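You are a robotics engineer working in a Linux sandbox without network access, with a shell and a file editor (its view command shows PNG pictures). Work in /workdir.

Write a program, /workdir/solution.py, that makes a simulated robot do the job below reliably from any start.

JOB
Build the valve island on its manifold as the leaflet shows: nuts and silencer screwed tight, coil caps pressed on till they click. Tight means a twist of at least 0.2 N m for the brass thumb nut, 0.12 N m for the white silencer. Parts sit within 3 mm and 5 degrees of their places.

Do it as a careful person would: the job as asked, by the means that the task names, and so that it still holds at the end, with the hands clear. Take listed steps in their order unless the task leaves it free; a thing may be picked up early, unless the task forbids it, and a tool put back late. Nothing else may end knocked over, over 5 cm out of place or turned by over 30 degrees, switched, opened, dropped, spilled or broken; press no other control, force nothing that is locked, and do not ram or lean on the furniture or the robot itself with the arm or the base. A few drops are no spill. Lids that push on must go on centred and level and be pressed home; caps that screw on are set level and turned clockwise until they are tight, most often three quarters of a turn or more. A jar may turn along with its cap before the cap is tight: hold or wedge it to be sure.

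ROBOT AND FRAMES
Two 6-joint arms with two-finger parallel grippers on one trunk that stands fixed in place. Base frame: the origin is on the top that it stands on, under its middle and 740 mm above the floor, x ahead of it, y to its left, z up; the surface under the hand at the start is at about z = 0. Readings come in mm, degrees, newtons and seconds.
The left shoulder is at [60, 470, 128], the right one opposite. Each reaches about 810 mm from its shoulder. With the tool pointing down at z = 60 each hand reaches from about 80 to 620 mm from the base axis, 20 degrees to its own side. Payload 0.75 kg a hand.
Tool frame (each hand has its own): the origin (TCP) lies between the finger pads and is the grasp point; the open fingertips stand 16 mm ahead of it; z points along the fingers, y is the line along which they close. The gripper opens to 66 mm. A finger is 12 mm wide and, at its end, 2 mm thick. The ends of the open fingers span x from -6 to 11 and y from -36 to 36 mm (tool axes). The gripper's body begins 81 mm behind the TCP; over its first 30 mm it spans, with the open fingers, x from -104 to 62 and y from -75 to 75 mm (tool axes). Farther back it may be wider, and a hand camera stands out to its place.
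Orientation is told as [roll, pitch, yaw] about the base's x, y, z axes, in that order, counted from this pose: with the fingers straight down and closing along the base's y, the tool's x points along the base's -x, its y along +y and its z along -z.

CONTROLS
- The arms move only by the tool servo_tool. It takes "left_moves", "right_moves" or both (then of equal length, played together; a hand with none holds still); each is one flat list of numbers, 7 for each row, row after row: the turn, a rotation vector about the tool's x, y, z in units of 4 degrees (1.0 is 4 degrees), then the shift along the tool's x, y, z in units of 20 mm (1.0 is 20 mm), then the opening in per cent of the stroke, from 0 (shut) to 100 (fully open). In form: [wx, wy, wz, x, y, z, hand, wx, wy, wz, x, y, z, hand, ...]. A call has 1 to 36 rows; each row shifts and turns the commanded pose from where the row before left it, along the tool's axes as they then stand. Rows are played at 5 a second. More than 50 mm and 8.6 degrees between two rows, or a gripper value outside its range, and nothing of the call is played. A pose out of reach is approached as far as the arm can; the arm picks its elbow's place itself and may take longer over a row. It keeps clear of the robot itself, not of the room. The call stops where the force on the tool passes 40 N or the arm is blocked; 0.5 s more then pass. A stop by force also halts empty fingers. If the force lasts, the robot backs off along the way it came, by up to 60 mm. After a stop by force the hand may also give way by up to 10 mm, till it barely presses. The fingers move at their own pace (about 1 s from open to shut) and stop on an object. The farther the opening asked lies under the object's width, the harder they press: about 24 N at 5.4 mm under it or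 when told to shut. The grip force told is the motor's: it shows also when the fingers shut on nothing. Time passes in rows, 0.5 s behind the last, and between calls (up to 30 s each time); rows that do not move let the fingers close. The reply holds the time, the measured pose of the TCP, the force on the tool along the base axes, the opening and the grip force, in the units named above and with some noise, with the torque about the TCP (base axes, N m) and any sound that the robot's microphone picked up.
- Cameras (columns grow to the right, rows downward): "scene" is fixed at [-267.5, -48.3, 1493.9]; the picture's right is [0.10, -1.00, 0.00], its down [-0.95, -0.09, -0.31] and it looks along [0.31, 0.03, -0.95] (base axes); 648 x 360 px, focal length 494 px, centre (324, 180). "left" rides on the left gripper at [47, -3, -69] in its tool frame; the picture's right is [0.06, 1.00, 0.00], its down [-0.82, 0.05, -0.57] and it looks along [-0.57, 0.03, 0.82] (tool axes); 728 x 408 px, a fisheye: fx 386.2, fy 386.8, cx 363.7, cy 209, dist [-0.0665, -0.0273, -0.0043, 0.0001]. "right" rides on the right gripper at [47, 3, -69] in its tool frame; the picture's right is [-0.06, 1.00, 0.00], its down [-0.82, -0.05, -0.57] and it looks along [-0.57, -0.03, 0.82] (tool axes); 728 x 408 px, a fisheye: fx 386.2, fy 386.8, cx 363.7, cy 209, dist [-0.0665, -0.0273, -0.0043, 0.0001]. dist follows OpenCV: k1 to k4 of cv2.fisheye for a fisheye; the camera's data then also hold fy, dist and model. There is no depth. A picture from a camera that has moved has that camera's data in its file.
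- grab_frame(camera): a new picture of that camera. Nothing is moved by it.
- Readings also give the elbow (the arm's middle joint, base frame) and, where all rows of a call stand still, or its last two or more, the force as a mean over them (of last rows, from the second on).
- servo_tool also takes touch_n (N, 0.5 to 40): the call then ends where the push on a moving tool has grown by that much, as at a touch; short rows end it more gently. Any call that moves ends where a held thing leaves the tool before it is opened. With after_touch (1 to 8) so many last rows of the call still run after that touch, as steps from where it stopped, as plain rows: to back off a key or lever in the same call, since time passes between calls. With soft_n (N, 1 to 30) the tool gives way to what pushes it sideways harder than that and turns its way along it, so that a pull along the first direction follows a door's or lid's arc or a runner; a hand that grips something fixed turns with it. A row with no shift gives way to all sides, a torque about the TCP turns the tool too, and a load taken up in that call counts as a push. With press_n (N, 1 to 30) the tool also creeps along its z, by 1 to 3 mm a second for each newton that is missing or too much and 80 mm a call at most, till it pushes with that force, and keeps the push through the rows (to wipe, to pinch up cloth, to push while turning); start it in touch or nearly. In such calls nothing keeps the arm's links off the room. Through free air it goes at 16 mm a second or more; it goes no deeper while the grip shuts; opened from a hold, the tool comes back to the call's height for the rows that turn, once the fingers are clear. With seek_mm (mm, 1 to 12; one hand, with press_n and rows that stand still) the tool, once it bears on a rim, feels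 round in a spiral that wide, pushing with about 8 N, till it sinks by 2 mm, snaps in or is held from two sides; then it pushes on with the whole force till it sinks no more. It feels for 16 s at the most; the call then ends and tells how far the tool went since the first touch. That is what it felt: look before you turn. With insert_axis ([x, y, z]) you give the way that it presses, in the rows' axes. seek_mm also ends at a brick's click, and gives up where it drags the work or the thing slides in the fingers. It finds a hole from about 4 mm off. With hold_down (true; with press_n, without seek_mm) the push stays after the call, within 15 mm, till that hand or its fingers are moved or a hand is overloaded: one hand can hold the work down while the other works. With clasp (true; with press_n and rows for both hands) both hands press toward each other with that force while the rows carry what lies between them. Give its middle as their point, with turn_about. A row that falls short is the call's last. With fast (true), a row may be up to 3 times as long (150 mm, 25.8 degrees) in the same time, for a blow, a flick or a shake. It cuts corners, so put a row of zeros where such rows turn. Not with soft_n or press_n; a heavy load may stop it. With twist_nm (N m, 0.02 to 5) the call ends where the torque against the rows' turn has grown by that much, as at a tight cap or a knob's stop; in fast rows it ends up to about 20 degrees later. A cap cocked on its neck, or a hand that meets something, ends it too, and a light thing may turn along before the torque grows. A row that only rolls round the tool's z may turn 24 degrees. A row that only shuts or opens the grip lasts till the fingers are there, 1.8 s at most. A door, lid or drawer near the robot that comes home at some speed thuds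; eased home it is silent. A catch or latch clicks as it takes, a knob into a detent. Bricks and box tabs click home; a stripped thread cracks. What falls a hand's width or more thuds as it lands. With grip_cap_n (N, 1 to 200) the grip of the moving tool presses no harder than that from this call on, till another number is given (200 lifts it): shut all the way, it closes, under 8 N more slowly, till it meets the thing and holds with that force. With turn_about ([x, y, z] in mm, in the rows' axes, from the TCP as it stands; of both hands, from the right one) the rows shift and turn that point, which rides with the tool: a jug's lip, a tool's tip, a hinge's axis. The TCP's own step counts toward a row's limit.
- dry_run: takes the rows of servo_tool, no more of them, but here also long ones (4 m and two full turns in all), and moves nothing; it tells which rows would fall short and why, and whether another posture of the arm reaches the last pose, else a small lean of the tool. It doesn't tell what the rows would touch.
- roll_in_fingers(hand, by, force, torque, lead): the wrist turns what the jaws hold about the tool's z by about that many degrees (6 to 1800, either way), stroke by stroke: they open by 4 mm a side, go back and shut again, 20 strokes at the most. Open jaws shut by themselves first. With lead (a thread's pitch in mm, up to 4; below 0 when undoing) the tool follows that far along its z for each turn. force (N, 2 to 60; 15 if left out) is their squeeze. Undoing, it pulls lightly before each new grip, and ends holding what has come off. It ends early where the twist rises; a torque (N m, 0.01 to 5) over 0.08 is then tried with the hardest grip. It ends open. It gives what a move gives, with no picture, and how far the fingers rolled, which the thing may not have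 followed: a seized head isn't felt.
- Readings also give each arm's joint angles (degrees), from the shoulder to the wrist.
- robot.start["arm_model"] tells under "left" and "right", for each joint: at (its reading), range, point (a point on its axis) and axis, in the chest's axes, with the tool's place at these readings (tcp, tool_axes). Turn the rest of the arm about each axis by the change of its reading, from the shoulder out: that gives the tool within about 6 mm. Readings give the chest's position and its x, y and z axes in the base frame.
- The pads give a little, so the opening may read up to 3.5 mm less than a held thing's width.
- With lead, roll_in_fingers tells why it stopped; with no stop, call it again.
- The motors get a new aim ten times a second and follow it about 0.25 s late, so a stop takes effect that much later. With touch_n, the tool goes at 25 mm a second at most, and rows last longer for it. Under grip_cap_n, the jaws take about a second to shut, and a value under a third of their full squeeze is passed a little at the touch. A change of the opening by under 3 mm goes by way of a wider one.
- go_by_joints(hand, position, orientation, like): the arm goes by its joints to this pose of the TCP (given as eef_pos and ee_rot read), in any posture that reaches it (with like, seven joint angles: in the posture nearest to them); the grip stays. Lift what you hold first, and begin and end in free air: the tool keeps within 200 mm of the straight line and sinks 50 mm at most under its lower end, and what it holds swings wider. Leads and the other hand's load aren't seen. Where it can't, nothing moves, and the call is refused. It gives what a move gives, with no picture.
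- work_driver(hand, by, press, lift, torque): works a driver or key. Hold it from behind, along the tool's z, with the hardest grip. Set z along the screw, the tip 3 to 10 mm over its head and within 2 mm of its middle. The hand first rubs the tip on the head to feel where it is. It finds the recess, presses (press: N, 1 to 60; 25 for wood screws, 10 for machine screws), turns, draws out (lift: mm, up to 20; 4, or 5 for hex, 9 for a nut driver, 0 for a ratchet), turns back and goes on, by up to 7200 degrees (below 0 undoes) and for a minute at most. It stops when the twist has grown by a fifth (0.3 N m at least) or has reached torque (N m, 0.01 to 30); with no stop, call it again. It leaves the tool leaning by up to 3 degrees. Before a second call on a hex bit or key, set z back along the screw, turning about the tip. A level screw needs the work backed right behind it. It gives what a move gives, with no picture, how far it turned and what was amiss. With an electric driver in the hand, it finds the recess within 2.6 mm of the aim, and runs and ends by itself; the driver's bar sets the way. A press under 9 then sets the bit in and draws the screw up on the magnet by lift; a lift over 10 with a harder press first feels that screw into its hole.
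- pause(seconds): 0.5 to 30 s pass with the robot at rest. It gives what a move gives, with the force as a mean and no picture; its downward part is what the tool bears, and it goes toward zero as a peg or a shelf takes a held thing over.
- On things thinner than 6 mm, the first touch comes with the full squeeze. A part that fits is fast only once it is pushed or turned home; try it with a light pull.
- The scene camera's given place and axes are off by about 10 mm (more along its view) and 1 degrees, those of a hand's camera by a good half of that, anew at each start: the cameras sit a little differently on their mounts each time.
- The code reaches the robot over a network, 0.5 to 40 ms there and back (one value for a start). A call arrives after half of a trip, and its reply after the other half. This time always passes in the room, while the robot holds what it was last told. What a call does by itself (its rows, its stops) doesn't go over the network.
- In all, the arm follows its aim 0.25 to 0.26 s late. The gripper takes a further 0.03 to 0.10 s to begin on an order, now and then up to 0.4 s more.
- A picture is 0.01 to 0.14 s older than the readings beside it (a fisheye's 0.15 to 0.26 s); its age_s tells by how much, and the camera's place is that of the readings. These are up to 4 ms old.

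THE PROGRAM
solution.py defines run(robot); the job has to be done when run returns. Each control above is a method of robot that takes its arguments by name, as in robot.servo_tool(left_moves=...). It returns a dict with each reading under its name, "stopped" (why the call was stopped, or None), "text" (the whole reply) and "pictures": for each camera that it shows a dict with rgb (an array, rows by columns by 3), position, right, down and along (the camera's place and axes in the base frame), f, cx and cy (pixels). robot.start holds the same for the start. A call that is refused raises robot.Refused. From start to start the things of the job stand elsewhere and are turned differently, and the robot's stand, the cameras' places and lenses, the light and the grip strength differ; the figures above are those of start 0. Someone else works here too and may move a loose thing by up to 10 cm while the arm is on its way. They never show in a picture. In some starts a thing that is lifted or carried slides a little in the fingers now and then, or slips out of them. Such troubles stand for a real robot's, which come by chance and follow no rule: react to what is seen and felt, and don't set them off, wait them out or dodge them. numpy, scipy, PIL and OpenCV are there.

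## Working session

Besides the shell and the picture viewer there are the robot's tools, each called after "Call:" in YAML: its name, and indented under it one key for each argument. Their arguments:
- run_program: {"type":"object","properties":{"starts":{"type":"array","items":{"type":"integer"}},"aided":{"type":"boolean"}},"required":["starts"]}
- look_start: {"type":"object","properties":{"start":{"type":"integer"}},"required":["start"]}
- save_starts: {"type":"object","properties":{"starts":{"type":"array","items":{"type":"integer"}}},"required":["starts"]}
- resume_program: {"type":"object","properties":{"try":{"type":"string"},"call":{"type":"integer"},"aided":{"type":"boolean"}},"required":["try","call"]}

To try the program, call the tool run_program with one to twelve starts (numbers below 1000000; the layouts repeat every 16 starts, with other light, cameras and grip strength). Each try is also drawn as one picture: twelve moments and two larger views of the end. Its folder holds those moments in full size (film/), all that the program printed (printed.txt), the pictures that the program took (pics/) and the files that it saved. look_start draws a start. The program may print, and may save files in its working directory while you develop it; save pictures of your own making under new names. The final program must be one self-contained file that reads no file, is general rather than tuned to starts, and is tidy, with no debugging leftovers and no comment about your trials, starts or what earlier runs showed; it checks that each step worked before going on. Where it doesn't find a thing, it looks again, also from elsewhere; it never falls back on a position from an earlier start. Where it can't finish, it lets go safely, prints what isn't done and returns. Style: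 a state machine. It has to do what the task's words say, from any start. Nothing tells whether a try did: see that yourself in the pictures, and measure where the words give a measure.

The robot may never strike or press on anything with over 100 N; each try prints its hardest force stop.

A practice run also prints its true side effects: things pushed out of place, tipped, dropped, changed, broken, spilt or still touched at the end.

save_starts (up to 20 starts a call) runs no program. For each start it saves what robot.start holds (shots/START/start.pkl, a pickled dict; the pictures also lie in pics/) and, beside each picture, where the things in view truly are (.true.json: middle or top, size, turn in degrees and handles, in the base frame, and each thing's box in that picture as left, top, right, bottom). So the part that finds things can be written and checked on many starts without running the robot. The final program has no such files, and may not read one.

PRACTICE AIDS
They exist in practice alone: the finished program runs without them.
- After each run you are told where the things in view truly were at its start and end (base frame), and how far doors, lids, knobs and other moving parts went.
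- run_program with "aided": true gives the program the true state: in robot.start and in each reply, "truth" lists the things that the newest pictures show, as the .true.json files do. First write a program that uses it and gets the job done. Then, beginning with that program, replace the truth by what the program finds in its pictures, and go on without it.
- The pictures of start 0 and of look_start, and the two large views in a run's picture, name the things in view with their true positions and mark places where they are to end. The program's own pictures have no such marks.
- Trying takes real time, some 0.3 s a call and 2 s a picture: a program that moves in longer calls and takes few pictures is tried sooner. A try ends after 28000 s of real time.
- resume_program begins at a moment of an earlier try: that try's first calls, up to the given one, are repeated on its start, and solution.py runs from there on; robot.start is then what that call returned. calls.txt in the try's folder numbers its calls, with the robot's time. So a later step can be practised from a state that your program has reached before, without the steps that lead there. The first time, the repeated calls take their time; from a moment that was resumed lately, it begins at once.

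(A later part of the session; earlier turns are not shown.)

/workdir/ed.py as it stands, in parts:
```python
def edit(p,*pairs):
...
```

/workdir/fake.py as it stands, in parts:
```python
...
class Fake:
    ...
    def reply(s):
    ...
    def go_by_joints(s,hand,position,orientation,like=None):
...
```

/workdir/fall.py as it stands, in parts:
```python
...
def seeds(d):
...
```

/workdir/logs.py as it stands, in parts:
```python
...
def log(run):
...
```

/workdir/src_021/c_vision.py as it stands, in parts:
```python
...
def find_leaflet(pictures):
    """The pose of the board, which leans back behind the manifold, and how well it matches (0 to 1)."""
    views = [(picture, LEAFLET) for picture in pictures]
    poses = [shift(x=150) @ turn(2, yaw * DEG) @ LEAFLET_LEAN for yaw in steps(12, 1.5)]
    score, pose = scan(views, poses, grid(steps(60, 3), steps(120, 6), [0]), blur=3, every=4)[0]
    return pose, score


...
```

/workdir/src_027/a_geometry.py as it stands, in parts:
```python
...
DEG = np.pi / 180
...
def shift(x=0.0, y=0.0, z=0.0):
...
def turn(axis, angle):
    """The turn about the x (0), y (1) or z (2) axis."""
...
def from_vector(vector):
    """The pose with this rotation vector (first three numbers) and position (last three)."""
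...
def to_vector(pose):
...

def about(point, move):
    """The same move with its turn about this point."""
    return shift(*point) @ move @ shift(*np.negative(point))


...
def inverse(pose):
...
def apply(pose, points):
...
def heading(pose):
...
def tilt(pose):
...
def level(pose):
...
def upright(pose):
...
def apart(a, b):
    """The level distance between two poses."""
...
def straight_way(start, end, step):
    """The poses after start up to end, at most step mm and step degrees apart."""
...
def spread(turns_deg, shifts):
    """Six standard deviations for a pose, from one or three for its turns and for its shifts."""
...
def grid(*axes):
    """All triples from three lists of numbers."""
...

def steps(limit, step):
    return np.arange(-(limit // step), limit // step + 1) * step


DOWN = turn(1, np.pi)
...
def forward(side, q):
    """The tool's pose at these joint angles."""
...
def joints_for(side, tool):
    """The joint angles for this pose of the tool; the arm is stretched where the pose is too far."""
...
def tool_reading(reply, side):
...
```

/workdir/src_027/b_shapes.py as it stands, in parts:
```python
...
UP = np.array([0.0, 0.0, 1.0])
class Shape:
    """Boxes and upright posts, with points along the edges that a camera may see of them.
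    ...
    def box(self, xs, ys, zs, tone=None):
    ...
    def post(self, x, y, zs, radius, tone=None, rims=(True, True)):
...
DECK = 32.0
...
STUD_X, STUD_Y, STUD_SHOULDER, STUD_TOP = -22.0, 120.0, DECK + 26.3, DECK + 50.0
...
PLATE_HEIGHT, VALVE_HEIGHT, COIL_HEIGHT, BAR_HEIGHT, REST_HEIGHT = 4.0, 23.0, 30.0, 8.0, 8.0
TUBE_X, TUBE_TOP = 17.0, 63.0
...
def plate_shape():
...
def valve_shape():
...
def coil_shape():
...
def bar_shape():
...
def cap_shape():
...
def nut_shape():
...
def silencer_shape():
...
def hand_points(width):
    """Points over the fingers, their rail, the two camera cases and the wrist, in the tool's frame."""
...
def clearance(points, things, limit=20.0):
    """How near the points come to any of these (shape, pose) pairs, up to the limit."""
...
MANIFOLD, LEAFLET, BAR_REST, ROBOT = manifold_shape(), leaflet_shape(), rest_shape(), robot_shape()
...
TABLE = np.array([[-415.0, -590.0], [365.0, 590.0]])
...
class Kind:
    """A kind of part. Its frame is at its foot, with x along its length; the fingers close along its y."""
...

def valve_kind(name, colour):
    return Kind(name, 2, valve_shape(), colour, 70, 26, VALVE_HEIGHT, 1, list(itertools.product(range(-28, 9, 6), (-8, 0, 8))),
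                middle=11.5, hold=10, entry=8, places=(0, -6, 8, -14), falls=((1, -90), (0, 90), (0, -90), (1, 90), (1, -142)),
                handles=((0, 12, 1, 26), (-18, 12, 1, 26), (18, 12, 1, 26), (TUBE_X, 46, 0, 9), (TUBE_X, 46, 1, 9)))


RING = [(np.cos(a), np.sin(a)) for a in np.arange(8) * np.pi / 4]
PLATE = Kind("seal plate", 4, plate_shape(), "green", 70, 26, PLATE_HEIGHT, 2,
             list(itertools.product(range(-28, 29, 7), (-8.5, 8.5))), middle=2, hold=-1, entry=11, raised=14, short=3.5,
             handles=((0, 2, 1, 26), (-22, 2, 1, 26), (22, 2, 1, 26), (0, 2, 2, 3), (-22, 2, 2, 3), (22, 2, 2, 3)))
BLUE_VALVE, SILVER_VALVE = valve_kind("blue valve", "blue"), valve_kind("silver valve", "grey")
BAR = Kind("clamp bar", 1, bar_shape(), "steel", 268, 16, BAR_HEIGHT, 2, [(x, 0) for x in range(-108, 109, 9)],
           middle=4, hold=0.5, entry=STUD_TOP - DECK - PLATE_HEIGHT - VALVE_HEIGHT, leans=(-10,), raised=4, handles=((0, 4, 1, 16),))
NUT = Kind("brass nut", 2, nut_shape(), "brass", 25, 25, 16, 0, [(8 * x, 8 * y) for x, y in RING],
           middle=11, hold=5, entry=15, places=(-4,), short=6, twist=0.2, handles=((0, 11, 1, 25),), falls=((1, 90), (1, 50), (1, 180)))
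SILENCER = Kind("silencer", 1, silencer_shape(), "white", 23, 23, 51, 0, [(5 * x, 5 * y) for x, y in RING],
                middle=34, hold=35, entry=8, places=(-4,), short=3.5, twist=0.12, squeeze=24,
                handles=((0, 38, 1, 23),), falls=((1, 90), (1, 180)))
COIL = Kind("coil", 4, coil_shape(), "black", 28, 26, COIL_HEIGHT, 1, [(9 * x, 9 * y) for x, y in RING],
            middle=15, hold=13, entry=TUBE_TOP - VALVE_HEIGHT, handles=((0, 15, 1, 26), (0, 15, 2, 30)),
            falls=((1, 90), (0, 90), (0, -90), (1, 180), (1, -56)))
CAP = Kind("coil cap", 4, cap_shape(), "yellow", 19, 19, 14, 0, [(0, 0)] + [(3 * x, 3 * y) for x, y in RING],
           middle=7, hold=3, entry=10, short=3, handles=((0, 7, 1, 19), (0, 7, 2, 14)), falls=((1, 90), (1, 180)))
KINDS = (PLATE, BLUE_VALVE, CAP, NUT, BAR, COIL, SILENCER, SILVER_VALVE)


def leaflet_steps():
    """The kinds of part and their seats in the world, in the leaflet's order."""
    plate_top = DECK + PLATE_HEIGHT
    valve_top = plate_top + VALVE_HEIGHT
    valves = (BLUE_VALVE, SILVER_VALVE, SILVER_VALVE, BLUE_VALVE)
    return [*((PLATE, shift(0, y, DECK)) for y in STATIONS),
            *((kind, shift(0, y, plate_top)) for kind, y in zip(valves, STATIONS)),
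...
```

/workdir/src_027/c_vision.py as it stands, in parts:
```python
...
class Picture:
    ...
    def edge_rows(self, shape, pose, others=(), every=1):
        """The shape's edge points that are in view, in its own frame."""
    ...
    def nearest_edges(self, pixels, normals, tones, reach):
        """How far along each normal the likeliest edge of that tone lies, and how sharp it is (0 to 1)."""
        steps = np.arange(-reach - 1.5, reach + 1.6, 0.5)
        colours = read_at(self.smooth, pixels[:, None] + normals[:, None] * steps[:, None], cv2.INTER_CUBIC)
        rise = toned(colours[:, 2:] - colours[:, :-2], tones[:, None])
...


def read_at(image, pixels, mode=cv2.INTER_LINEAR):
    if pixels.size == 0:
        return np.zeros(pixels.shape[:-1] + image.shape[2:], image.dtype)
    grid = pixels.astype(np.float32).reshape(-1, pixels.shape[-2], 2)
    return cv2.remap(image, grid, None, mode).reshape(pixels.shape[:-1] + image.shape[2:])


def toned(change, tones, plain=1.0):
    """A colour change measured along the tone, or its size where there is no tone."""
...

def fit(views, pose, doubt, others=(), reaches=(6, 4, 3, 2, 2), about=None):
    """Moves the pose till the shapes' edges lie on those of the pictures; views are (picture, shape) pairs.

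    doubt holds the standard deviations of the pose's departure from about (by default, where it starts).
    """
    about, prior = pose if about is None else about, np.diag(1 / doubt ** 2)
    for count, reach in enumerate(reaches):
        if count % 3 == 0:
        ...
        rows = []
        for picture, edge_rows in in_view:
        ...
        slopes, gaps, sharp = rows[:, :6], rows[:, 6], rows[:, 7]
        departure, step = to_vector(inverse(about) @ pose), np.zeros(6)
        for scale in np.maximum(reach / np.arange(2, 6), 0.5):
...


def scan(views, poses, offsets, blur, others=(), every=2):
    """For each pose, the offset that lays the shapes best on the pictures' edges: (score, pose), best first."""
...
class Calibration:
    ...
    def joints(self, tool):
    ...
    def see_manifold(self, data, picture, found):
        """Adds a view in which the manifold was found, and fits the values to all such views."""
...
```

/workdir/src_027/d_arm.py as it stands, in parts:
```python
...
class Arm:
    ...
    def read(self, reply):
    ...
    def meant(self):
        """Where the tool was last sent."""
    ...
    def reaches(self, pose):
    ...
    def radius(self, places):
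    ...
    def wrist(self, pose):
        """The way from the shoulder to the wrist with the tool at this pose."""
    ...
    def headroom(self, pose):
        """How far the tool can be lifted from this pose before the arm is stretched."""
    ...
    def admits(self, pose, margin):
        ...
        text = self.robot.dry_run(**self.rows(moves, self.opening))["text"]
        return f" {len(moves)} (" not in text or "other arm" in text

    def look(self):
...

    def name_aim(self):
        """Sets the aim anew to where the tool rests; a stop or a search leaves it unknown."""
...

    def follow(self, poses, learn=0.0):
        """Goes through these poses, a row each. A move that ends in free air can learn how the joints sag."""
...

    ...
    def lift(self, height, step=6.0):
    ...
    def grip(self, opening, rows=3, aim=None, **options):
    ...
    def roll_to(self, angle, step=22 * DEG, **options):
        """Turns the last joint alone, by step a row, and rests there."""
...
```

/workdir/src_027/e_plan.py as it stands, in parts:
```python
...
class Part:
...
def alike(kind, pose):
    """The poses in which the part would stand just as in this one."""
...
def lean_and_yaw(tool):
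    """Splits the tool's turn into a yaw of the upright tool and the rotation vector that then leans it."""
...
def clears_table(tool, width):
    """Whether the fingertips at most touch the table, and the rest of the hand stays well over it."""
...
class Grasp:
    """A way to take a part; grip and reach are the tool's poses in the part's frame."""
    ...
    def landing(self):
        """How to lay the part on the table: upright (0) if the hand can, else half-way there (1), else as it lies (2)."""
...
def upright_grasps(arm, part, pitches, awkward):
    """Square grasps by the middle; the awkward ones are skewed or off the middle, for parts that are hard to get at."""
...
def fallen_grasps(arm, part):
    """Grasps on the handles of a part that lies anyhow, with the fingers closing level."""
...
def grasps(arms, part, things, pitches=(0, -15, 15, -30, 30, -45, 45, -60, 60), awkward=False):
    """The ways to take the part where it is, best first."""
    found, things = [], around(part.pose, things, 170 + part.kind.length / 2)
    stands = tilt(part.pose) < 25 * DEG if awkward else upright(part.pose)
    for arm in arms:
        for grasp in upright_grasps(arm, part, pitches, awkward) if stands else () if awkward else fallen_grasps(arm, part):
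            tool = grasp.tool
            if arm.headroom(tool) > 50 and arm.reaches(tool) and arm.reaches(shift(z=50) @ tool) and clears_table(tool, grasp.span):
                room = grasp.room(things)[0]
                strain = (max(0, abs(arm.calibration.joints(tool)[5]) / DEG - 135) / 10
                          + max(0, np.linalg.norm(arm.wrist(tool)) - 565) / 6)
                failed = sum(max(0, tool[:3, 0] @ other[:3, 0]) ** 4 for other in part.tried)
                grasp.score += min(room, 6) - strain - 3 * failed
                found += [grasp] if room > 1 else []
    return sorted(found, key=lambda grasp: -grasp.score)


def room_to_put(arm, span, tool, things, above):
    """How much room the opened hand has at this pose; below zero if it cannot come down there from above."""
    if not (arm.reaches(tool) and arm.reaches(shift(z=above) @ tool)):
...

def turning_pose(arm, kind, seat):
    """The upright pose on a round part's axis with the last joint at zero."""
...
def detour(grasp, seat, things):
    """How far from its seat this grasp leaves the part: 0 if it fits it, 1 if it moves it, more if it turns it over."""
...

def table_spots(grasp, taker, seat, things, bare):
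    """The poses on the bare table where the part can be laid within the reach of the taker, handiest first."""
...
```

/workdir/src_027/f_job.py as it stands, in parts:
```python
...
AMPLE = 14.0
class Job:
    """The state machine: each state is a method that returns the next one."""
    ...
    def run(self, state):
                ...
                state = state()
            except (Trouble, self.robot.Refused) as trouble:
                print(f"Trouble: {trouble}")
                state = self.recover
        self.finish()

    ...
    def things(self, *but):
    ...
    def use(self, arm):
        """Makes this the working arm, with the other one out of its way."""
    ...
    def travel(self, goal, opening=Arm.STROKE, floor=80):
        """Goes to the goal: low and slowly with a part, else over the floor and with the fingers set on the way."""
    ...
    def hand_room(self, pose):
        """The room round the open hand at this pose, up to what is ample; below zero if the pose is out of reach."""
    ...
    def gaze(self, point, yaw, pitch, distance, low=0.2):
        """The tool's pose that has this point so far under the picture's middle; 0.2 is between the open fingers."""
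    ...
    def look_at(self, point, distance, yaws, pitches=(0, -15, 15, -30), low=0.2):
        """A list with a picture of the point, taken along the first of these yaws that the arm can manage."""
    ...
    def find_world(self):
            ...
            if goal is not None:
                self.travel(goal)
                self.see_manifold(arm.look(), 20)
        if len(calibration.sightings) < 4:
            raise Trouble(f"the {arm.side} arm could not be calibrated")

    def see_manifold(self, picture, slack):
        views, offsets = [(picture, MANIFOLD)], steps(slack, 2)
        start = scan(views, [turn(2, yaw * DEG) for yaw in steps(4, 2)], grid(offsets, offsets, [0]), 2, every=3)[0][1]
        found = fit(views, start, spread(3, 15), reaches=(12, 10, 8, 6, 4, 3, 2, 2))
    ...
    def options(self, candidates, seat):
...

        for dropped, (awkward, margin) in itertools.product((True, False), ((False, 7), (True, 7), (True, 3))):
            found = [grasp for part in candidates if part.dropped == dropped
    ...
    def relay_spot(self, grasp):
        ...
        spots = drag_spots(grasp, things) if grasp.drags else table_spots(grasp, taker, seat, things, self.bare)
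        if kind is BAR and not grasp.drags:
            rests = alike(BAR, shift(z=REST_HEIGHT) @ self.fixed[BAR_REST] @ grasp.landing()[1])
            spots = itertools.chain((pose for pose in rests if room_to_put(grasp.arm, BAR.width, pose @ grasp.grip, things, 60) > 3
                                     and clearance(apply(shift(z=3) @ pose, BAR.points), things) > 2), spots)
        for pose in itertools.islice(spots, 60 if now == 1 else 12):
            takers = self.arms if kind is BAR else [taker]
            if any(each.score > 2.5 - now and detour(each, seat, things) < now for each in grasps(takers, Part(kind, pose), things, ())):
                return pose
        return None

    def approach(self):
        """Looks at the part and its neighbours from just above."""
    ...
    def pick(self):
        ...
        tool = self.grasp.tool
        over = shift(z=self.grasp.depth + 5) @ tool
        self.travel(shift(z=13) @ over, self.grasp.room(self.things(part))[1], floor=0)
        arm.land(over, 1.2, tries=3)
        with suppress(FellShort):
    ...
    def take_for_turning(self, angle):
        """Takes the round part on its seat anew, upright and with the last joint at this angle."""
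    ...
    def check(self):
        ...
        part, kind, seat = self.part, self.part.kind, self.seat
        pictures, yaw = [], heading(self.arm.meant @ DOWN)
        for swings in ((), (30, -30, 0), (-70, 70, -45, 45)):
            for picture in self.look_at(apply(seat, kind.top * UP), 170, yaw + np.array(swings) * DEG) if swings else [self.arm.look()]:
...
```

```bash
cd /workdir && export OMP_NUM_THREADS=1 OPENBLAS_NUM_THREADS=1 && python3 t54.py 027_start115 r | cut -c1-1300; cat > t56.py <<'E'
# integrate the rows as sent and compare with the recorded aim
from logs import *
run=sys.argv[1]; C={}
for n,name,kw,r,A in log(run):
    if 'refused' in r: continue
    if name=='go_by_joints':
        h=kw['hand']; T=shift(*kw['position']); T[:3,:3]=Rotation.from_euler('xyz',kw['orientation'],degrees=True).as_matrix(); C[h]=[T@DOWN,T@DOWN,T@DOWN]
    if name=='servo_tool':
        h='left' if 'left_moves' in kw else 'right'
        for row in np.reshape(kw[h+'_moves'],(-1,7)):
            v=row[:6]*spread(4,20); C[h][0]=C[h][0]@from_vector(v)
        if n%40<2: print(n,h,(to_vector(inverse(forward(h,A[h]['aim']))@C[h][0])*[57,57,57,1,1,1]).round(3))
E
python3 t56.py 027_start112 | head -12
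```

```text
6G:-0.3(602) 7:0.0(601) 8:0.4(422) 9:0.6(423) 10:0.8(423) 37:2.2(424) 38:-0.7(444) 39:0.3(445) 41:0.4(445) 43:0.6(446) 44:2.0(549) 46:2.4(549) 47:0.3(484) 49:0.2(483) 50:-0.5(567) 52:-0.3(567) 53:-0.4(596) 55:-0.3(596) 56:1.4(470) 58:-0.3(473) 59:-0.4(578) 61:-0.6(578) 62:2.2(425) 83:3.5(427) 84:1.5(477) 86:1.7(478) 87:3.3(426) 89:3.3(426) 90:1.5(493) 92:1.4(493) 93:-0.3(499) 95:-0.2(499) 96:2.4(477) 98:2.3(477) 99:0.4(561) 102:1.0(562) 103:-0.3(421) 321:-1.4(420) 322:-1.1(571) 324:-1.0(571) 325:-2.7(572) 327:-2.5(573) 328:-0.9(537) 330:-1.3(537) 331:-1.2(548) 332:-2.4(544) 333:-2.8(540) 334:-1.9(540) 335:-3.9(542) 336:-3.0(543) 338:-2.0(540) 339:-3.3(539) 340:-3.2(539) 341:-4.0(545) 343:-4.1(555) 344:-2.0(425) 457:-0.2(427) 458:-0.2(412) 460:-1.0(411) 461:0.0(424) 462:-1.6(418) 463:-0.6(416) 464:-1.6(416) 465:-0.5(423) 466:-3.4(518) 468:-2.2(516) 469:-2.4(516) 470:-1.4(514) 471:-1.0(512) 472:-0.8(511) 473:-2.2(511) 474:-2.5(511) 475:-2.5(511) 476:-2.2(511) 477:-1.6(509) 478:-2.2(509) 479:-2.5(508) 480:-1.5(509) 481:-1.6(509) 482:-2.5(508) 483:-1.5(509) 484:-1.6(509) 485:-1.5(509) 486:-1.5(509) 487:-2.5(508) 488:-2.0(509) 489:-1.7(509) 490:-1.8(509) 491:-1.7(509) 492:-2.0(509) 493:-2.3(508) 494:-2.8(508) 495:-3.0(508) 496:-2.3(508) 497:-2.2(509) 498:-3.3(507) 499:-2.2(509) 500:-2
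41 right [-0. -0.  0.  0.  0.  0.]
81 left [ 0.  0.  0.  0.  0. -0.]
120 left [ 0.  0.  0.  0. -0. -0.]
121 left [ 0.  0.  0.  0. -0. -0.]
161 left [ 0.  0. -0. -0. -0. -0.]
200 right [-0. -0.  0. -0.  0.  0.]
201 right [-0. -0.  0. -0.  0.  0.]
240 left [ 0.  0. -0.  0. -0.  0.]
281 left [-0. -0. -0.  0.  0. -0.]
320 left [-0.  0. -0.  0. -0. -0.]
440 left [ 0. -0.  0.  0.  0.  0.]
441 left [-0. -0.  0. -0. -0. -0.]
```

```bash
cd /workdir && export OMP_NUM_THREADS=1 OPENBLAS_NUM_THREADS=1 && cat > t57.py <<'E'
from logs import *
SAG=np.array([0,1.05,.55,0,-.1,0])*DEG; FR=np.array([0.1, 0.8, 0.35, 0.12, 0.15, 0.15]) * DEG
H={'exact':lambda r:r,'r1':lambda r:r.round(1),'r2':lambda r:r.round(2),'r3':lambda r:r.round(3),
   'mm1':lambda r:(r*[4,4,4,20,20,20]).round(1)/[4,4,4,20,20,20],'mm2':lambda r:(r*[4,4,4,20,20,20]).round(2)/[4,4,4,20,20,20]}
for run in sys.argv[1:]:
  L=log(run); res={k:[] for k in H}; C={}
  for n,name,kw,r,A in L:
    if 'refused' in r: continue
    if name=='go_by_joints':
        h=kw['hand']; T=shift(*kw['position']); T[:3,:3]=Rotation.from_euler('xyz',kw['orientation'],degrees=True).as_matrix(); C[h]={k:T@DOWN for k in H}
    if name=='servo_tool':
        h='left' if 'left_moves' in kw else 'right'
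        for k,f in H.items():
            for row in np.reshape(kw[h+'_moves'],(-1,7)): C[h][k]=C[h][k]@from_vector(f(row[:6])*spread(4,20))
            if not r['stopped'] and abs(r[h+'_force'][2])<5:
                q=joints_for(h,tool_reading(r,h)); res[k].append((q-joints_for(h,C[h][k])-SAG+A[h]['ways']*FR)/DEG)
  for k in H: print(run,k,(1.48*np.median(np.abs(res[k]-np.median(res[k],0)),0)).round(3))
E
python3 t57.py 027_start112 027_start115 027_start120
```

```text
027_start112 exact [0.17 0.43 0.41 0.18 0.33 0.25]
027_start112 r1 [2.37 3.83 7.05 1.66 5.57 3.88]
027_start112 r2 [0.26 0.53 0.56 0.24 0.47 0.36]
027_start112 r3 [0.18 0.43 0.4  0.18 0.33 0.26]
027_start112 mm1 [0.65 0.7  0.93 0.57 0.85 1.27]
027_start112 mm2 [0.17 0.43 0.41 0.17 0.35 0.25]
027_start115 exact [0.19 0.36 0.52 0.16 0.33 0.25]
027_start115 r1 [1.44 2.56 4.56 1.4  2.95 3.51]
027_start115 r2 [0.28 0.6  0.69 0.24 0.47 0.35]
027_start115 r3 [0.18 0.35 0.49 0.16 0.32 0.25]
027_start115 mm1 [0.26 0.47 0.57 0.36 0.48 0.78]
027_start115 mm2 [0.18 0.37 0.55 0.15 0.33 0.23]
027_start120 exact [0.15 0.31 0.36 0.13 0.3  0.21]
027_start120 r1 [0.69 3.28 6.98 1.49 6.1  3.31]
027_start120 r2 [0.23 0.49 0.73 0.25 0.54 0.65]
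027_start120 r3 [0.15 0.35 0.38 0.14 0.3  0.21]
027_start120 mm1 [0.19 0.73 0.86 0.5  0.7  0.65]
027_start120 mm2 [0.14 0.32 0.37 0.14 0.28 0.21]
```

```bash
cd /workdir && grep -l REFUSED runs/02*/trace.txt | head; grep -h REFUSED runs/02*/trace.txt | cut -c1-200 | sort | uniq -c | head; awk 'length>120{print FILENAME":"FNR": "length}' src/*.py | wc -l; awk 'length>120{print FILENAME":"FNR": "$0}' src/*.py | cut -c5-; cat ed.py; python3 -m pyflakes --version; python3 -m flake8 --version; python3 -m pycodestyle --version; python3 --version
```

```text
42
b_shapes.py:190:     shape = Shape().post(0, 0, (0, 6.5), 7, "any", rims=(True, False)).post(0, 0, (6.5, 15), 12.55, "brass", rims=(True, False))
b_shapes.py:202:     return shape.box((-91, -79), (-20, 20), (0, REST_HEIGHT), "yellow").box((79, 91), (-20, 20), (0, REST_HEIGHT), "yellow")
b_shapes.py:291:     handles: tuple  # Where a fallen one can be pinched: x, z, the axis along which the fingers close, and its size there.
b_shapes.py:311:         return Shape(2).box((-length, length), (-width, width), zs, "any") if self.ends else Shape().post(0, 0, zs, width, "any")
b_shapes.py:332:     return Kind(name, 2, valve_shape(), colour, 70, 26, VALVE_HEIGHT, 1, list(itertools.product(range(-28, 9, 6), (-8, 0, 8))),
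b_shapes.py:333:                 middle=11.5, hold=10, entry=8, places=(0, -6, 8, -14), falls=((1, -90), (0, 90), (0, -90), (1, 90), (1, -142)),
b_shapes.py:343:            middle=4, hold=0.5, entry=STUD_TOP - DECK - PLATE_HEIGHT - VALVE_HEIGHT, leans=(-10,), raised=4, handles=((0, 4, 1, 16),))
b_shapes.py:345:            middle=11, hold=5, entry=15, places=(-4,), short=6, twist=0.2, handles=((0, 11, 1, 25),), falls=((1, 90), (1, 50), (1, 180)))
c_vision.py:46:             self.kept_slopes = {blur: [cv2.Sobel(soft, -1, *way) / 8 * self.clear[..., None] for way in ((1, 0), (0, 1))]}
c_vision.py:183:     return scan([(picture, LEAFLET) for picture in pictures], poses, grid(steps(60, 3), steps(120, 6), [0]), 3, every=4)[0][1]
c_vision.py:189:     return scan([(picture, BAR_REST) for picture in pictures], poses, grid(steps(30, 2), steps(40, 2), [0]), 2, every=4)[0][1]
c_vision.py:248:     return [(score[i, j], shift(*TABLE[0] + (scale * i, scale * j), height) @ turn(2, best_yaw[i, j])) for i, j in peaks]
c_vision.py:333:     """Fits a part that lies flat on any side near this pose, or slanted too: first its body, then which way round it is."""
c_vision.py:341:             poses = [start] + [start @ about(middle, turn(axis, way * size * DEG)) for axis in range(3) for way in (-1, 1)]
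d_arm.py:84:         """Asks the robot whether the tool may come down on this pose, moved by the margin toward the nearest of its posts."""
e_plan.py:22:     shown = [len(picture.edge_rows(kind.shape, pose, things, 3)) / np.linalg.norm(picture.eye - pose[:3, 3]) for picture in pictures]
e_plan.py:60:     for seed, slanted in [(seed, False) for seed in seeds[:14]] + [(seed, True) for seed in seeds[:5] if kind is not BAR]:
e_plan.py:109:     """The tool's poses on a level way to over the goal, straight but for a bend over via, with the wrist kept in range."""
e_plan.py:116:     return [from_vector([*lean + share * (last_lean - lean), *(np.interp(share * along[-1], along, c) for c in corners.T),
e_plan.py:148:             poses = [shift(z=min(lift, arm.headroom(pose))) @ pose for lift, pose in zip((lifts - slopes).max(1), poses)]
e_plan.py:198:         return max((min((each - self.width) / 2, clearance(apply(tool, hand_points(each)), things)), each) for each in openings)
e_plan.py:201:         """How to lay the part on the table: upright (0) if the hand can, else half-way there (1), else as it lies (2)."""
e_plan.py:243:                 yield Grasp(arm, part, grip, inverse(part.pose) @ tool, span, 20, -cost, kind is SILENCER and grip[2, 2] < -0.55)
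e_plan.py:251:         for grasp in upright_grasps(arm, part, pitches, awkward) if stands else () if awkward else fallen_grasps(arm, part):
e_plan.py:253:             if arm.headroom(tool) > 50 and arm.reaches(tool) and arm.reaches(shift(z=50) @ tool) and clears_table(tool, grasp.span):
e_plan.py:301:     for pull, swing in sorted(itertools.product(range(0, 140, 20), steps(24, 3)), key=lambda move: move[0] + 5 * abs(move[1])):
e_plan.py:304:                and room_to_put(grasp.arm, BAR.width, each @ grasp.grip, things, 50) > 1 for each in straight_way(start, pose, 10)):
e_plan.py:317:     outline, margin = grid(steps(kind.length / 2 + 3, 3), steps(kind.width / 2 + 9, 3), [0]), 40 if grasp.part.dropped else 15
f_job.py:142:             views = (self.gaze(np.array([0, sign * y, DECK]), -sign * yaw * DEG, pitch * DEG, distance) for y in range(40, 140, 10))
f_job.py:143:             goal = next((pose for pose in views if arm.reaches(shift(z=15) @ pose) and self.hand_room(pose) == AMPLE), None)
f_job.py:220:         """The grasps to try: for a dropped part first, plain ones before awkward ones, last for a part that is in the way."""
f_job.py:223:             return grasp.score - 20 * detour(grasp, seat, self.things(part)) + 3 * (part is self.part) - apart(part.pose, seat) / 200
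f_job.py:232:                 if len(grasps(self.arms, part, self.things(part, other))) > len(grasps(self.arms, part, self.things(part))):
f_job.py:244:             spots = itertools.chain((pose for pose in rests if room_to_put(grasp.arm, BAR.width, pose @ grasp.grip, things, 60) > 3
f_job.py:248:             if any(each.score > 2.5 - now and detour(each, seat, things) < now for each in grasps(takers, Part(kind, pose), things, ())):
f_job.py:264:             pictures += self.look_at(part.pose[:3, 3], 170, lean_and_yaw(tool)[1] + np.array([0, 50, -50, 100, -100]) * DEG)
f_job.py:316:         fits = [fit(views, start, spread(0.6, 1.5), reaches=(6, 4, 3, 2, 2)) for start in (pose, starts[0][1], starts[1][1])]
f_job.py:482:             for picture in self.look_at(apply(seat, kind.top * UP), 170, yaw + np.array(swings) * DEG) if swings else [self.arm.look()]:
f_job.py:496:         part.pose, part.mounted = seat if pose is None else shift(*pose[:2, 3], seat[2, 3]) @ turn(2, heading(pose)), True
f_job.py:527:         return self.search if part.dropped and np.linalg.norm(apply(part.pose, kind.middle * UP) - place) > 30 else self.choose
f_job.py:541:             part.pose = level(last) if self.seat is not None and apart(last, self.seat) < 5 else shift(z=-last[2, 3]) @ level(last)
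f_job.py:560:         print("Not done: " + ", ".join(kind.name for kind, _ in self.steps) if self.steps else "The valve island is built.")
def edit(p,*pairs):
    p='/workdir/src/'+p if not p.startswith('/') else p
    s=open(p).read()
    for a,b in pairs:
        if isinstance(a,tuple):
            assert s.count(a[0])==1,(a,s.count(a[0])); i=s.index(a[0]); j=s.index(a[1],i); s=s[:i]+b+s[j:]
        else:
            assert s.count(a)==1,(a,s.count(a)); s=s.replace(a,b)
    open(p,'w').write(s)
Python 3.13.15
python3.13: No module named pyflakes
python3.13: No module named flake8
python3.13: No module named pycodestyle
```

```bash
cd /workdir && cat > /tmp/e1.py <<'E'
from ed import edit
edit('a_geometry.py',
('''def steps(limit, step):
''','''def steps(limit, step):
    """The multiples of step from -limit to limit."""
'''),
('''def about(point, move):''','''def about(point, move):'''))
edit('b_shapes.py',
('''    shape = Shape().post(0, 0, (0, 6.5), 7, "any", rims=(True, False)).post(0, 0, (6.5, 15), 12.55, "brass", rims=(True, False))
''','''    shape = Shape().post(0, 0, (0, 6.5), 7, "any", rims=(True, False))
    shape.post(0, 0, (6.5, 15), 12.55, "brass", rims=(True, False))
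'''),
('''    return shape.box((-91, -79), (-20, 20), (0, REST_HEIGHT), "yellow").box((79, 91), (-20, 20), (0, REST_HEIGHT), "yellow")
''','''    for xs in ((-91, -79), (79, 91)):
        shape.box(xs, (-20, 20), (0, REST_HEIGHT), "yellow")
    return shape
'''),
("    handles: tuple  # Where a fallen one can be pinched: x, z, the axis along which the fingers close, and its size there.",
 "    handles: tuple  # Where a fallen one can be pinched: x, z, the axis that the fingers close along, and the span."),
('''        return Shape(2).box((-length, length), (-width, width), zs, "any") if self.ends else Shape().post(0, 0, zs, width, "any")
''','''        if self.ends:
            return Shape(2).box((-length, length), (-width, width), zs, "any")
        return Shape().post(0, 0, zs, width, "any")
'''),
(('def valve_kind','KINDS = '),'''def valve_kind(name, colour):
    return Kind(name, 2, valve_shape(), colour, length=70, width=26, top=VALVE_HEIGHT, ends=1,
                patches=list(itertools.product(range(-28, 9, 6), (-8, 0, 8))), middle=11.5, hold=10, entry=8,
                handles=((0, 12, 1, 26), (-18, 12, 1, 26), (18, 12, 1, 26), (TUBE_X, 46, 0, 9), (TUBE_X, 46, 1, 9)),
                falls=((1, -90), (0, 90), (0, -90), (1, 90), (1, -142)), places=(0, -6, 8, -14))


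def ring(radius):
    return [(radius * np.cos(angle), radius * np.sin(angle)) for angle in np.arange(8) * np.pi / 4]


PLATE = Kind("seal plate", 4, plate_shape(), "green", length=70, width=26, top=PLATE_HEIGHT, ends=2,
             patches=list(itertools.product(range(-28, 29, 7), (-8.5, 8.5))), middle=2, hold=-1, entry=11,
             handles=((0, 2, 1, 26), (-22, 2, 1, 26), (22, 2, 1, 26), (0, 2, 2, 3), (-22, 2, 2, 3), (22, 2, 2, 3)),
             raised=14, short=3.5)
BLUE_VALVE, SILVER_VALVE = valve_kind("blue valve", "blue"), valve_kind("silver valve", "grey")
BAR = Kind("clamp bar", 1, bar_shape(), "steel", length=268, width=16, top=BAR_HEIGHT, ends=2,
           patches=[(x, 0) for x in range(-108, 109, 9)], middle=4, hold=0.5,
           entry=STUD_TOP - DECK - PLATE_HEIGHT - VALVE_HEIGHT, handles=((0, 4, 1, 16),), leans=(-10,), raised=4)
NUT = Kind("brass nut", 2, nut_shape(), "brass", length=25, width=25, top=16, ends=0,
           patches=ring(8), middle=11, hold=5, entry=15, handles=((0, 11, 1, 25),),
           falls=((1, 90), (1, 50), (1, 180)), places=(-4,), short=6, twist=0.2)
SILENCER = Kind("silencer", 1, silencer_shape(), "white", length=23, width=23, top=51, ends=0,
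                patches=ring(5), middle=34, hold=35, entry=8, handles=((0, 38, 1, 23),),
                falls=((1, 90), (1, 180)), places=(-4,), short=3.5, twist=0.12, squeeze=24)
COIL = Kind("coil", 4, coil_shape(), "black", length=28, width=26, top=COIL_HEIGHT, ends=1,
            patches=ring(9), middle=15, hold=13, entry=TUBE_TOP - VALVE_HEIGHT,
            handles=((0, 15, 1, 26), (0, 15, 2, 30)), falls=((1, 90), (0, 90), (0, -90), (1, 180), (1, -56)))
CAP = Kind("coil cap", 4, cap_shape(), "yellow", length=19, width=19, top=14, ends=0,
           patches=[(0, 0), *ring(3)], middle=7, hold=3, entry=10, handles=((0, 7, 1, 19), (0, 7, 2, 14)),
           falls=((1, 90), (1, 180)), short=3)
'''))
edit('c_vision.py',
('''            self.kept_slopes = {blur: [cv2.Sobel(soft, -1, *way) / 8 * self.clear[..., None] for way in ((1, 0), (0, 1))]}
''','''            slopes = [cv2.Sobel(soft, -1, *way) / 8 * self.clear[..., None] for way in ((1, 0), (0, 1))]
            self.kept_slopes = {blur: slopes}
'''),
(('        steps = np.arange(-reach - 1.5','def read_at'),'''        ways = np.arange(-reach - 1.5, reach + 1.6, 0.5)
        colours = read_at(self.smooth, pixels[:, None] + normals[:, None] * ways[:, None], cv2.INTER_CUBIC)
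        rise = toned(colours[:, 2:] - colours[:, :-2], tones[:, None])
        before, at, after, ways = rise[:, :-2], rise[:, 1:-1], rise[:, 2:], ways[2:-2]
        sharp = np.where((at > before) & (at >= after) & (at > 1.5), at / (np.abs(at) + 8), 0)
        best = np.arange(len(at)), (sharp * np.exp(-(ways / reach) ** 2)).argmax(1)
        bend = np.minimum(before[best] - 2 * at[best] + after[best], -1e-6)
        return np.where(sharp[best] > 0, ways[best[1]] + 0.25 * (before - after)[best] / bend, 0), sharp[best]


'''),
('''    grid = pixels.astype(np.float32).reshape(-1, pixels.shape[-2], 2)
    return cv2.remap(image, grid, None, mode)''','''    rows = pixels.astype(np.float32).reshape(-1, pixels.shape[-2], 2)
    return cv2.remap(image, rows, None, mode)'''),
('''def fit(views, pose, doubt, others=(), reaches=(6, 4, 3, 2, 2), about=None):''','''def fit(views, pose, doubt, others=(), reaches=(6, 4, 3, 2, 2)):'''),
('''    doubt holds the standard deviations of the pose's departure from about (by default, where it starts).
    """
    about, prior = pose if about is None else about, np.diag(1 / doubt ** 2)
''','''    doubt holds the standard deviations of the pose's move; reaches tell how many pixels each round looks.
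    """
    start, prior = pose, np.diag(1 / doubt ** 2)
'''),
('to_vector(inverse(about) @ pose), np.zeros(6)','to_vector(inverse(start) @ pose), np.zeros(6)'),
('''    return scan([(picture, LEAFLET) for picture in pictures], poses, grid(steps(60, 3), steps(120, 6), [0]), 3, every=4)[0][1]
''','''    views = [(picture, LEAFLET) for picture in pictures]
    return scan(views, poses, grid(steps(60, 3), steps(120, 6), [0]), 3, every=4)[0][1]
'''),
('''    return scan([(picture, BAR_REST) for picture in pictures], poses, grid(steps(30, 2), steps(40, 2), [0]), 2, every=4)[0][1]
''','''    views = [(picture, BAR_REST) for picture in pictures]
    return scan(views, poses, grid(steps(30, 2), steps(40, 2), [0]), 2, every=4)[0][1]
'''),
('''    return [(score[i, j], shift(*TABLE[0] + (scale * i, scale * j), height) @ turn(2, best_yaw[i, j])) for i, j in peaks]
''','''    return [(score[i, j], shift(*TABLE[0] + (scale * i, scale * j), height) @ turn(2, best_yaw[i, j]))
            for i, j in peaks]
'''),
('"""Fits a part that lies flat on any side near this pose, or slanted too: first its body, then which way round it is."""',
 '"""Fits a part that lies on any side near this pose, or slanted too: first its body, then which way round."""'),
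('''            poses = [start] + [start @ about(middle, turn(axis, way * size * DEG)) for axis in range(3) for way in (-1, 1)]
''','''            tipped = [turn(axis, way * size * DEG) for axis in range(3) for way in (-1, 1)]
            poses = [start] + [start @ about(middle, each) for each in tipped]
'''))
edit('d_arm.py',
('''        """Asks the robot whether the tool may come down on this pose, moved by the margin toward the nearest of its posts."""
''','''        """Asks the robot whether the tool may come down on this pose, moved by the margin toward its nearest post."""
'''),
('''        return f" {len(moves)} (" not in text or "other arm" in text
''','''        last_row_falls_short = f" {len(moves)} (" in text
        return not last_row_falls_short or "other arm" in text  # The other arm is parked before this one moves.
'''),
(('    def name_aim','    def follow('),'''    def state_aim(self):
        """Sends the aim as a whole pose, since many rows add up to an error; tells whether the robot took it."""
        pose = forward(self.side, self.aim) @ DOWN
        try:
            self.read(self.robot.go_by_joints(
                hand=self.side, position=pose[:3, 3].tolist(), like=self.reply[self.side + "_joint angles"],
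                orientation=Rotation.from_matrix(pose[:3, :3]).as_euler("xyz", degrees=True).tolist()))
        except self.robot.Refused:
            return False
        return True

    def name_aim(self):
        """Sets the aim anew to where the tool rests; a stop or a search leaves it unknown."""
        self.aim, self.goal, self.ways = self.q - self.sag, self.q, np.zeros(6)
        self.aim_known = self.state_aim()
        if not self.aim_known:
            self.aim = self.q

'''))
edit('e_plan.py',
('''    shown = [len(picture.edge_rows(kind.shape, pose, things, 3)) / np.linalg.norm(picture.eye - pose[:3, 3]) for picture in pictures]
''','''    shown = [len(picture.edge_rows(kind.shape, pose, things, 3)) / np.linalg.norm(picture.eye - pose[:3, 3])
             for picture in pictures]
'''),
('''    for seed, slanted in [(seed, False) for seed in seeds[:14]] + [(seed, True) for seed in seeds[:5] if kind is not BAR]:
''','''    trials = [(seed, False) for seed in seeds[:14]] + [(seed, True) for seed in seeds[:5] if kind is not BAR]
    for seed, slanted in trials:
'''),
('''"""The tool's poses on a level way to over the goal, straight but for a bend over via, with the wrist kept in range."""''',
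 '''"""The tool's poses on a level way to over the goal, straight but for a bend over via, with the wrist in range."""'''),
('''    return [from_vector([*lean + share * (last_lean - lean), *(np.interp(share * along[-1], along, c) for c in corners.T),
                         min(arm.meant[2, 3], goal[2, 3])]) @ turn(2, yaw + share * swing) @ DOWN
            for share in np.linspace(0, 1, count)]
''','''    height, poses = min(arm.meant[2, 3], goal[2, 3]), []
    for share in np.linspace(0, 1, count):
        x, y = (np.interp(share * along[-1], along, values) for values in corners.T)
        leaned = from_vector([*lean + share * (last_lean - lean), x, y, height])
        poses.append(leaned @ turn(2, yaw + share * swing) @ DOWN)
    return poses
'''),
('''            poses = [shift(z=min(lift, arm.headroom(pose))) @ pose for lift, pose in zip((lifts - slopes).max(1), poses)]
''','''            lifts = np.minimum((lifts - slopes).max(1), [arm.headroom(pose) for pose in poses])
            poses = [shift(z=lift) @ pose for lift, pose in zip(lifts, poses)]
'''),
('''        return max((min((each - self.width) / 2, clearance(apply(tool, hand_points(each)), things)), each) for each in openings)
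''','''        return max((min((each - self.width) / 2, clearance(apply(tool, hand_points(each)), things)), each)
                   for each in openings)
'''),
('"""How to lay the part on the table: upright (0) if the hand can, else half-way there (1), else as it lies (2)."""',
 '"""How to lay the part down: upright (0) if the hand can, else half-way there (1), else as it lies (2)."""'),
('''                yield Grasp(arm, part, grip, inverse(part.pose) @ tool, span, 20, -cost, kind is SILENCER and grip[2, 2] < -0.55)
''','''                fitting = kind is SILENCER and grip[2, 2] < -0.55
                yield Grasp(arm, part, grip, inverse(part.pose) @ tool, span, 20, -cost, fitting)
'''),
(('    stands = tilt(part.pose) < 25','def room_to_put'),'''    stands = tilt(part.pose) < 25 * DEG if awkward else upright(part.pose)
    for arm in arms if stands or not awkward else ():
        for grasp in upright_grasps(arm, part, pitches, awkward) if stands else fallen_grasps(arm, part):
            tool = grasp.tool
            in_reach = arm.headroom(tool) > 50 and arm.reaches(tool) and arm.reaches(shift(z=50) @ tool)
            if in_reach and clears_table(tool, grasp.span):
                room = grasp.room(things)[0]
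                strain = (max(0, abs(arm.calibration.joints(tool)[5]) / DEG - 135) / 10
                          + max(0, np.linalg.norm(arm.wrist(tool)) - 565) / 6)
                failed = sum(max(0, tool[:3, 0] @ other[:3, 0]) ** 4 for other in part.tried)
                grasp.score += min(room, 6) - strain - 3 * failed
                found += [grasp] if room > 1 else []
    return sorted(found, key=lambda grasp: -grasp.score)


'''),
(('    for pull, swing in sorted(','def table_spots'),'''    moves = itertools.product(range(0, 140, 20), steps(24, 3))
    for pull, swing in sorted(moves, key=lambda move: move[0] + 5 * abs(move[1])):
        pose = start @ shift(x=sign * pull) @ about((-sign * BAR.length / 2, 0, 0), turn(2, swing * DEG))
        if all(clearance(apply(each, BAR.points), things) > least
               and room_to_put(grasp.arm, BAR.width, each @ grasp.grip, things, 50) > 1
               for each in straight_way(start, pose, 10)):
            yield pose


def rest_spots(grasp, rest, things):
    """The poses in which the bar can be laid on its rest."""
    for pose in alike(BAR, shift(z=REST_HEIGHT) @ rest @ grasp.landing()[1]):
        if (room_to_put(grasp.arm, BAR.width, pose @ grasp.grip, things, 60) > 3
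                and clearance(apply(shift(z=3) @ pose, BAR.points), things) > 2):
            yield pose


'''),
('''    outline, margin = grid(steps(kind.length / 2 + 3, 3), steps(kind.width / 2 + 9, 3), [0]), 40 if grasp.part.dropped else 15
''','''    outline = grid(steps(kind.length / 2 + 3, 3), steps(kind.width / 2 + 9, 3), [0])
    margin = 40 if grasp.part.dropped else 15
'''))
edit('f_job.py',
('''            except (Trouble, self.robot.Refused) as trouble:
                print(f"Trouble: {trouble}")
                state = self.recover
''','''            except Exception as trouble:  # Whatever it was, the hand must be freed safely.
                print(f"Trouble: {trouble}")
                state = self.recover
'''),
('''            views = (self.gaze(np.array([0, sign * y, DECK]), -sign * yaw * DEG, pitch * DEG, distance) for y in range(40, 140, 10))
            goal = next((pose for pose in views if arm.reaches(shift(z=15) @ pose) and self.hand_room(pose) == AMPLE), None)
            if goal is not None:
                self.travel(goal)
                self.see_manifold(arm.look(), 20)
''','''            for y in range(40, 140, 10):
                pose = self.gaze(np.array([0, sign * y, DECK]), -sign * yaw * DEG, pitch * DEG, distance)
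                if arm.reaches(shift(z=15) @ pose) and self.hand_room(pose) == AMPLE:
                    self.travel(pose)
                    self.see_manifold(arm.look())
                    break
'''),
('''    def see_manifold(self, picture, slack):
        views, offsets = [(picture, MANIFOLD)], steps(slack, 2)
''','''    def see_manifold(self, picture):
        views, offsets = [(picture, MANIFOLD)], steps(20, 2)
'''),
(('        """The grasps to try: for a dropped','        for dropped, (awkward'),'''        """The grasps to try: on a dropped part first, plain ones before awkward ones, last on a part in the way."""
        def worth(grasp):
            longer = 20 * detour(grasp, seat, self.things(grasp.part)) + apart(grasp.part.pose, seat) / 200
            return grasp.score - longer + 3 * (grasp.part is self.part)

'''),
('''                if len(grasps(self.arms, part, self.things(part, other))) > len(grasps(self.arms, part, self.things(part))):
''','''                without_other = grasps(self.arms, part, self.things(part, other))
                if len(without_other) > len(grasps(self.arms, part, self.things(part))):
'''),
(('        if kind is BAR and not grasp.drags:','    def approach'),'''        if kind is BAR and not grasp.drags:
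            spots = itertools.chain(rest_spots(grasp, self.fixed[BAR_REST], things), spots)
        for pose in itertools.islice(spots, 60 if now == 1 else 12):
            onward = grasps(self.arms if kind is BAR else [taker], Part(kind, pose), things, ())
            if any(each.score > 2.5 - now and detour(each, seat, things) < now for each in onward):
                return pose
        return None

'''),
('''            self.travel(goal)
            pictures.append(self.arm.look())
        else:
            pictures += self.look_at(part.pose[:3, 3], 170, lean_and_yaw(tool)[1] + np.array([0, 50, -50, 100, -100]) * DEG)
''','''            self.travel(goal)
            pictures.append(self.arm.look())
        else:
            yaws = lean_and_yaw(tool)[1] + np.array([0, 50, -50, 100, -100]) * DEG
            pictures += self.look_at(part.pose[:3, 3], 170, yaws)
'''),
('''        over = shift(z=self.grasp.depth + 5) @ tool
''','''        over = shift(z=self.grasp.depth + 5) @ tool
        arm.state_aim()
'''),
('''        fits = [fit(views, start, spread(0.6, 1.5), reaches=(6, 4, 3, 2, 2)) for start in (pose, starts[0][1], starts[1][1])]
''','''        fits = [fit(views, start, spread(0.6, 1.5)) for start in (pose, starts[0][1], starts[1][1])]
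'''),
('''        pictures, yaw = [], heading(self.arm.meant @ DOWN)
''','''        pictures, yaw, top = [], heading(self.arm.meant @ DOWN), apply(seat, kind.top * UP)
'''),
('''            for picture in self.look_at(apply(seat, kind.top * UP), 170, yaw + np.array(swings) * DEG) if swings else [self.arm.look()]:
''','''            for picture in self.look_at(top, 170, yaw + np.array(swings) * DEG) if swings else [self.arm.look()]:
'''),
('''        part.pose, part.mounted = seat if pose is None else shift(*pose[:2, 3], seat[2, 3]) @ turn(2, heading(pose)), True
''','''        part.pose = seat if pose is None else shift(*pose[:2, 3], seat[2, 3]) @ turn(2, heading(pose))
        part.mounted = True
'''),
('''        return self.search if part.dropped and np.linalg.norm(apply(part.pose, kind.middle * UP) - place) > 30 else self.choose
''','''        fell_far = part.dropped and np.linalg.norm(apply(part.pose, kind.middle * UP) - place) > 30
        return self.search if fell_far else self.choose
'''),
('''            part.pose = level(last) if self.seat is not None and apart(last, self.seat) < 5 else shift(z=-last[2, 3]) @ level(last)
''','''            over_seat = self.seat is not None and apart(last, self.seat) < 5
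            part.pose = level(last) if over_seat else shift(z=-last[2, 3]) @ level(last)
'''),
('''        print("Not done: " + ", ".join(kind.name for kind, _ in self.steps) if self.steps else "The valve island is built.")
''','''        left = ", ".join(kind.name for kind, _ in self.steps)
        print(f"Not done: {left}" if left else "The valve island is built.")
'''))
E
python3 /tmp/e1.py 2>&1 || PYTHONPATH=/workdir python3 /tmp/e1.py; awk 'length>120{print FILENAME":"FNR": "$0}' src/*.py; grep -n "about=" src/*.py devtail.py
```

```text
(no output)
```

```bash
cd /workdir && export OMP_NUM_THREADS=1 OPENBLAS_NUM_THREADS=1 && grep -c state_aim src/d_arm.py src/f_job.py && cat > x_tight.py <<'E'
_finish = Job.finish
def _fin(job):
    if not any(p.kind is COIL and p.mounted for p in job.parts):
        for part in [p for p in job.parts if p.kind.twist and p.mounted]:
            try:
                kind = part.kind; seat = min((s for k, s in leaflet_steps() if k is kind), key=lambda s: apart(s, part.pose))
                arm = min(job.arms, key=lambda a: a.radius(seat[:3, 3])); job.use(arm); job.part, job.seat = part, seat
                job.travel(shift(z=30) @ turning_pose(arm, kind, seat), kind.width + 12)
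                for way in (1, -1):
                    job.take_for_turning(0.0); out = []; q0 = arm.q[5]
                    for _ in range(12):
                        arm.roll_to(arm.goal[5] + way * 3.5 * DEG); out.append(f'{(arm.q[5] - q0) / DEG:.0f}:{arm.twist:.2f}')
                        if way > 0 and arm.twist > kind.twist + 0.04: break
                    print(kind.name, seat[1, 3], 'cw' if way > 0 else 'ccw', ' '.join(out))
                arm.grip(kind.width + 12); arm.lift(40)
            except Trouble as t: print('test trouble', t); job.arm.grip(45); job.arm.lift(40)
    _finish(job)
Job.finish = _fin
E
python3 build.py extra=x_tight.py only="{134:range(12),137:range(12)}" && timeout 500 python3 t20.py 3 2>&1 | tail -25 | cut -c1-160
```

```text
src/d_arm.py:2
src/f_job.py:1
2210 lines
3 19 MMM<SKIP seal plate>MMMMMMMMrMrMrMMMrMMM sim 786 cpu 52
```

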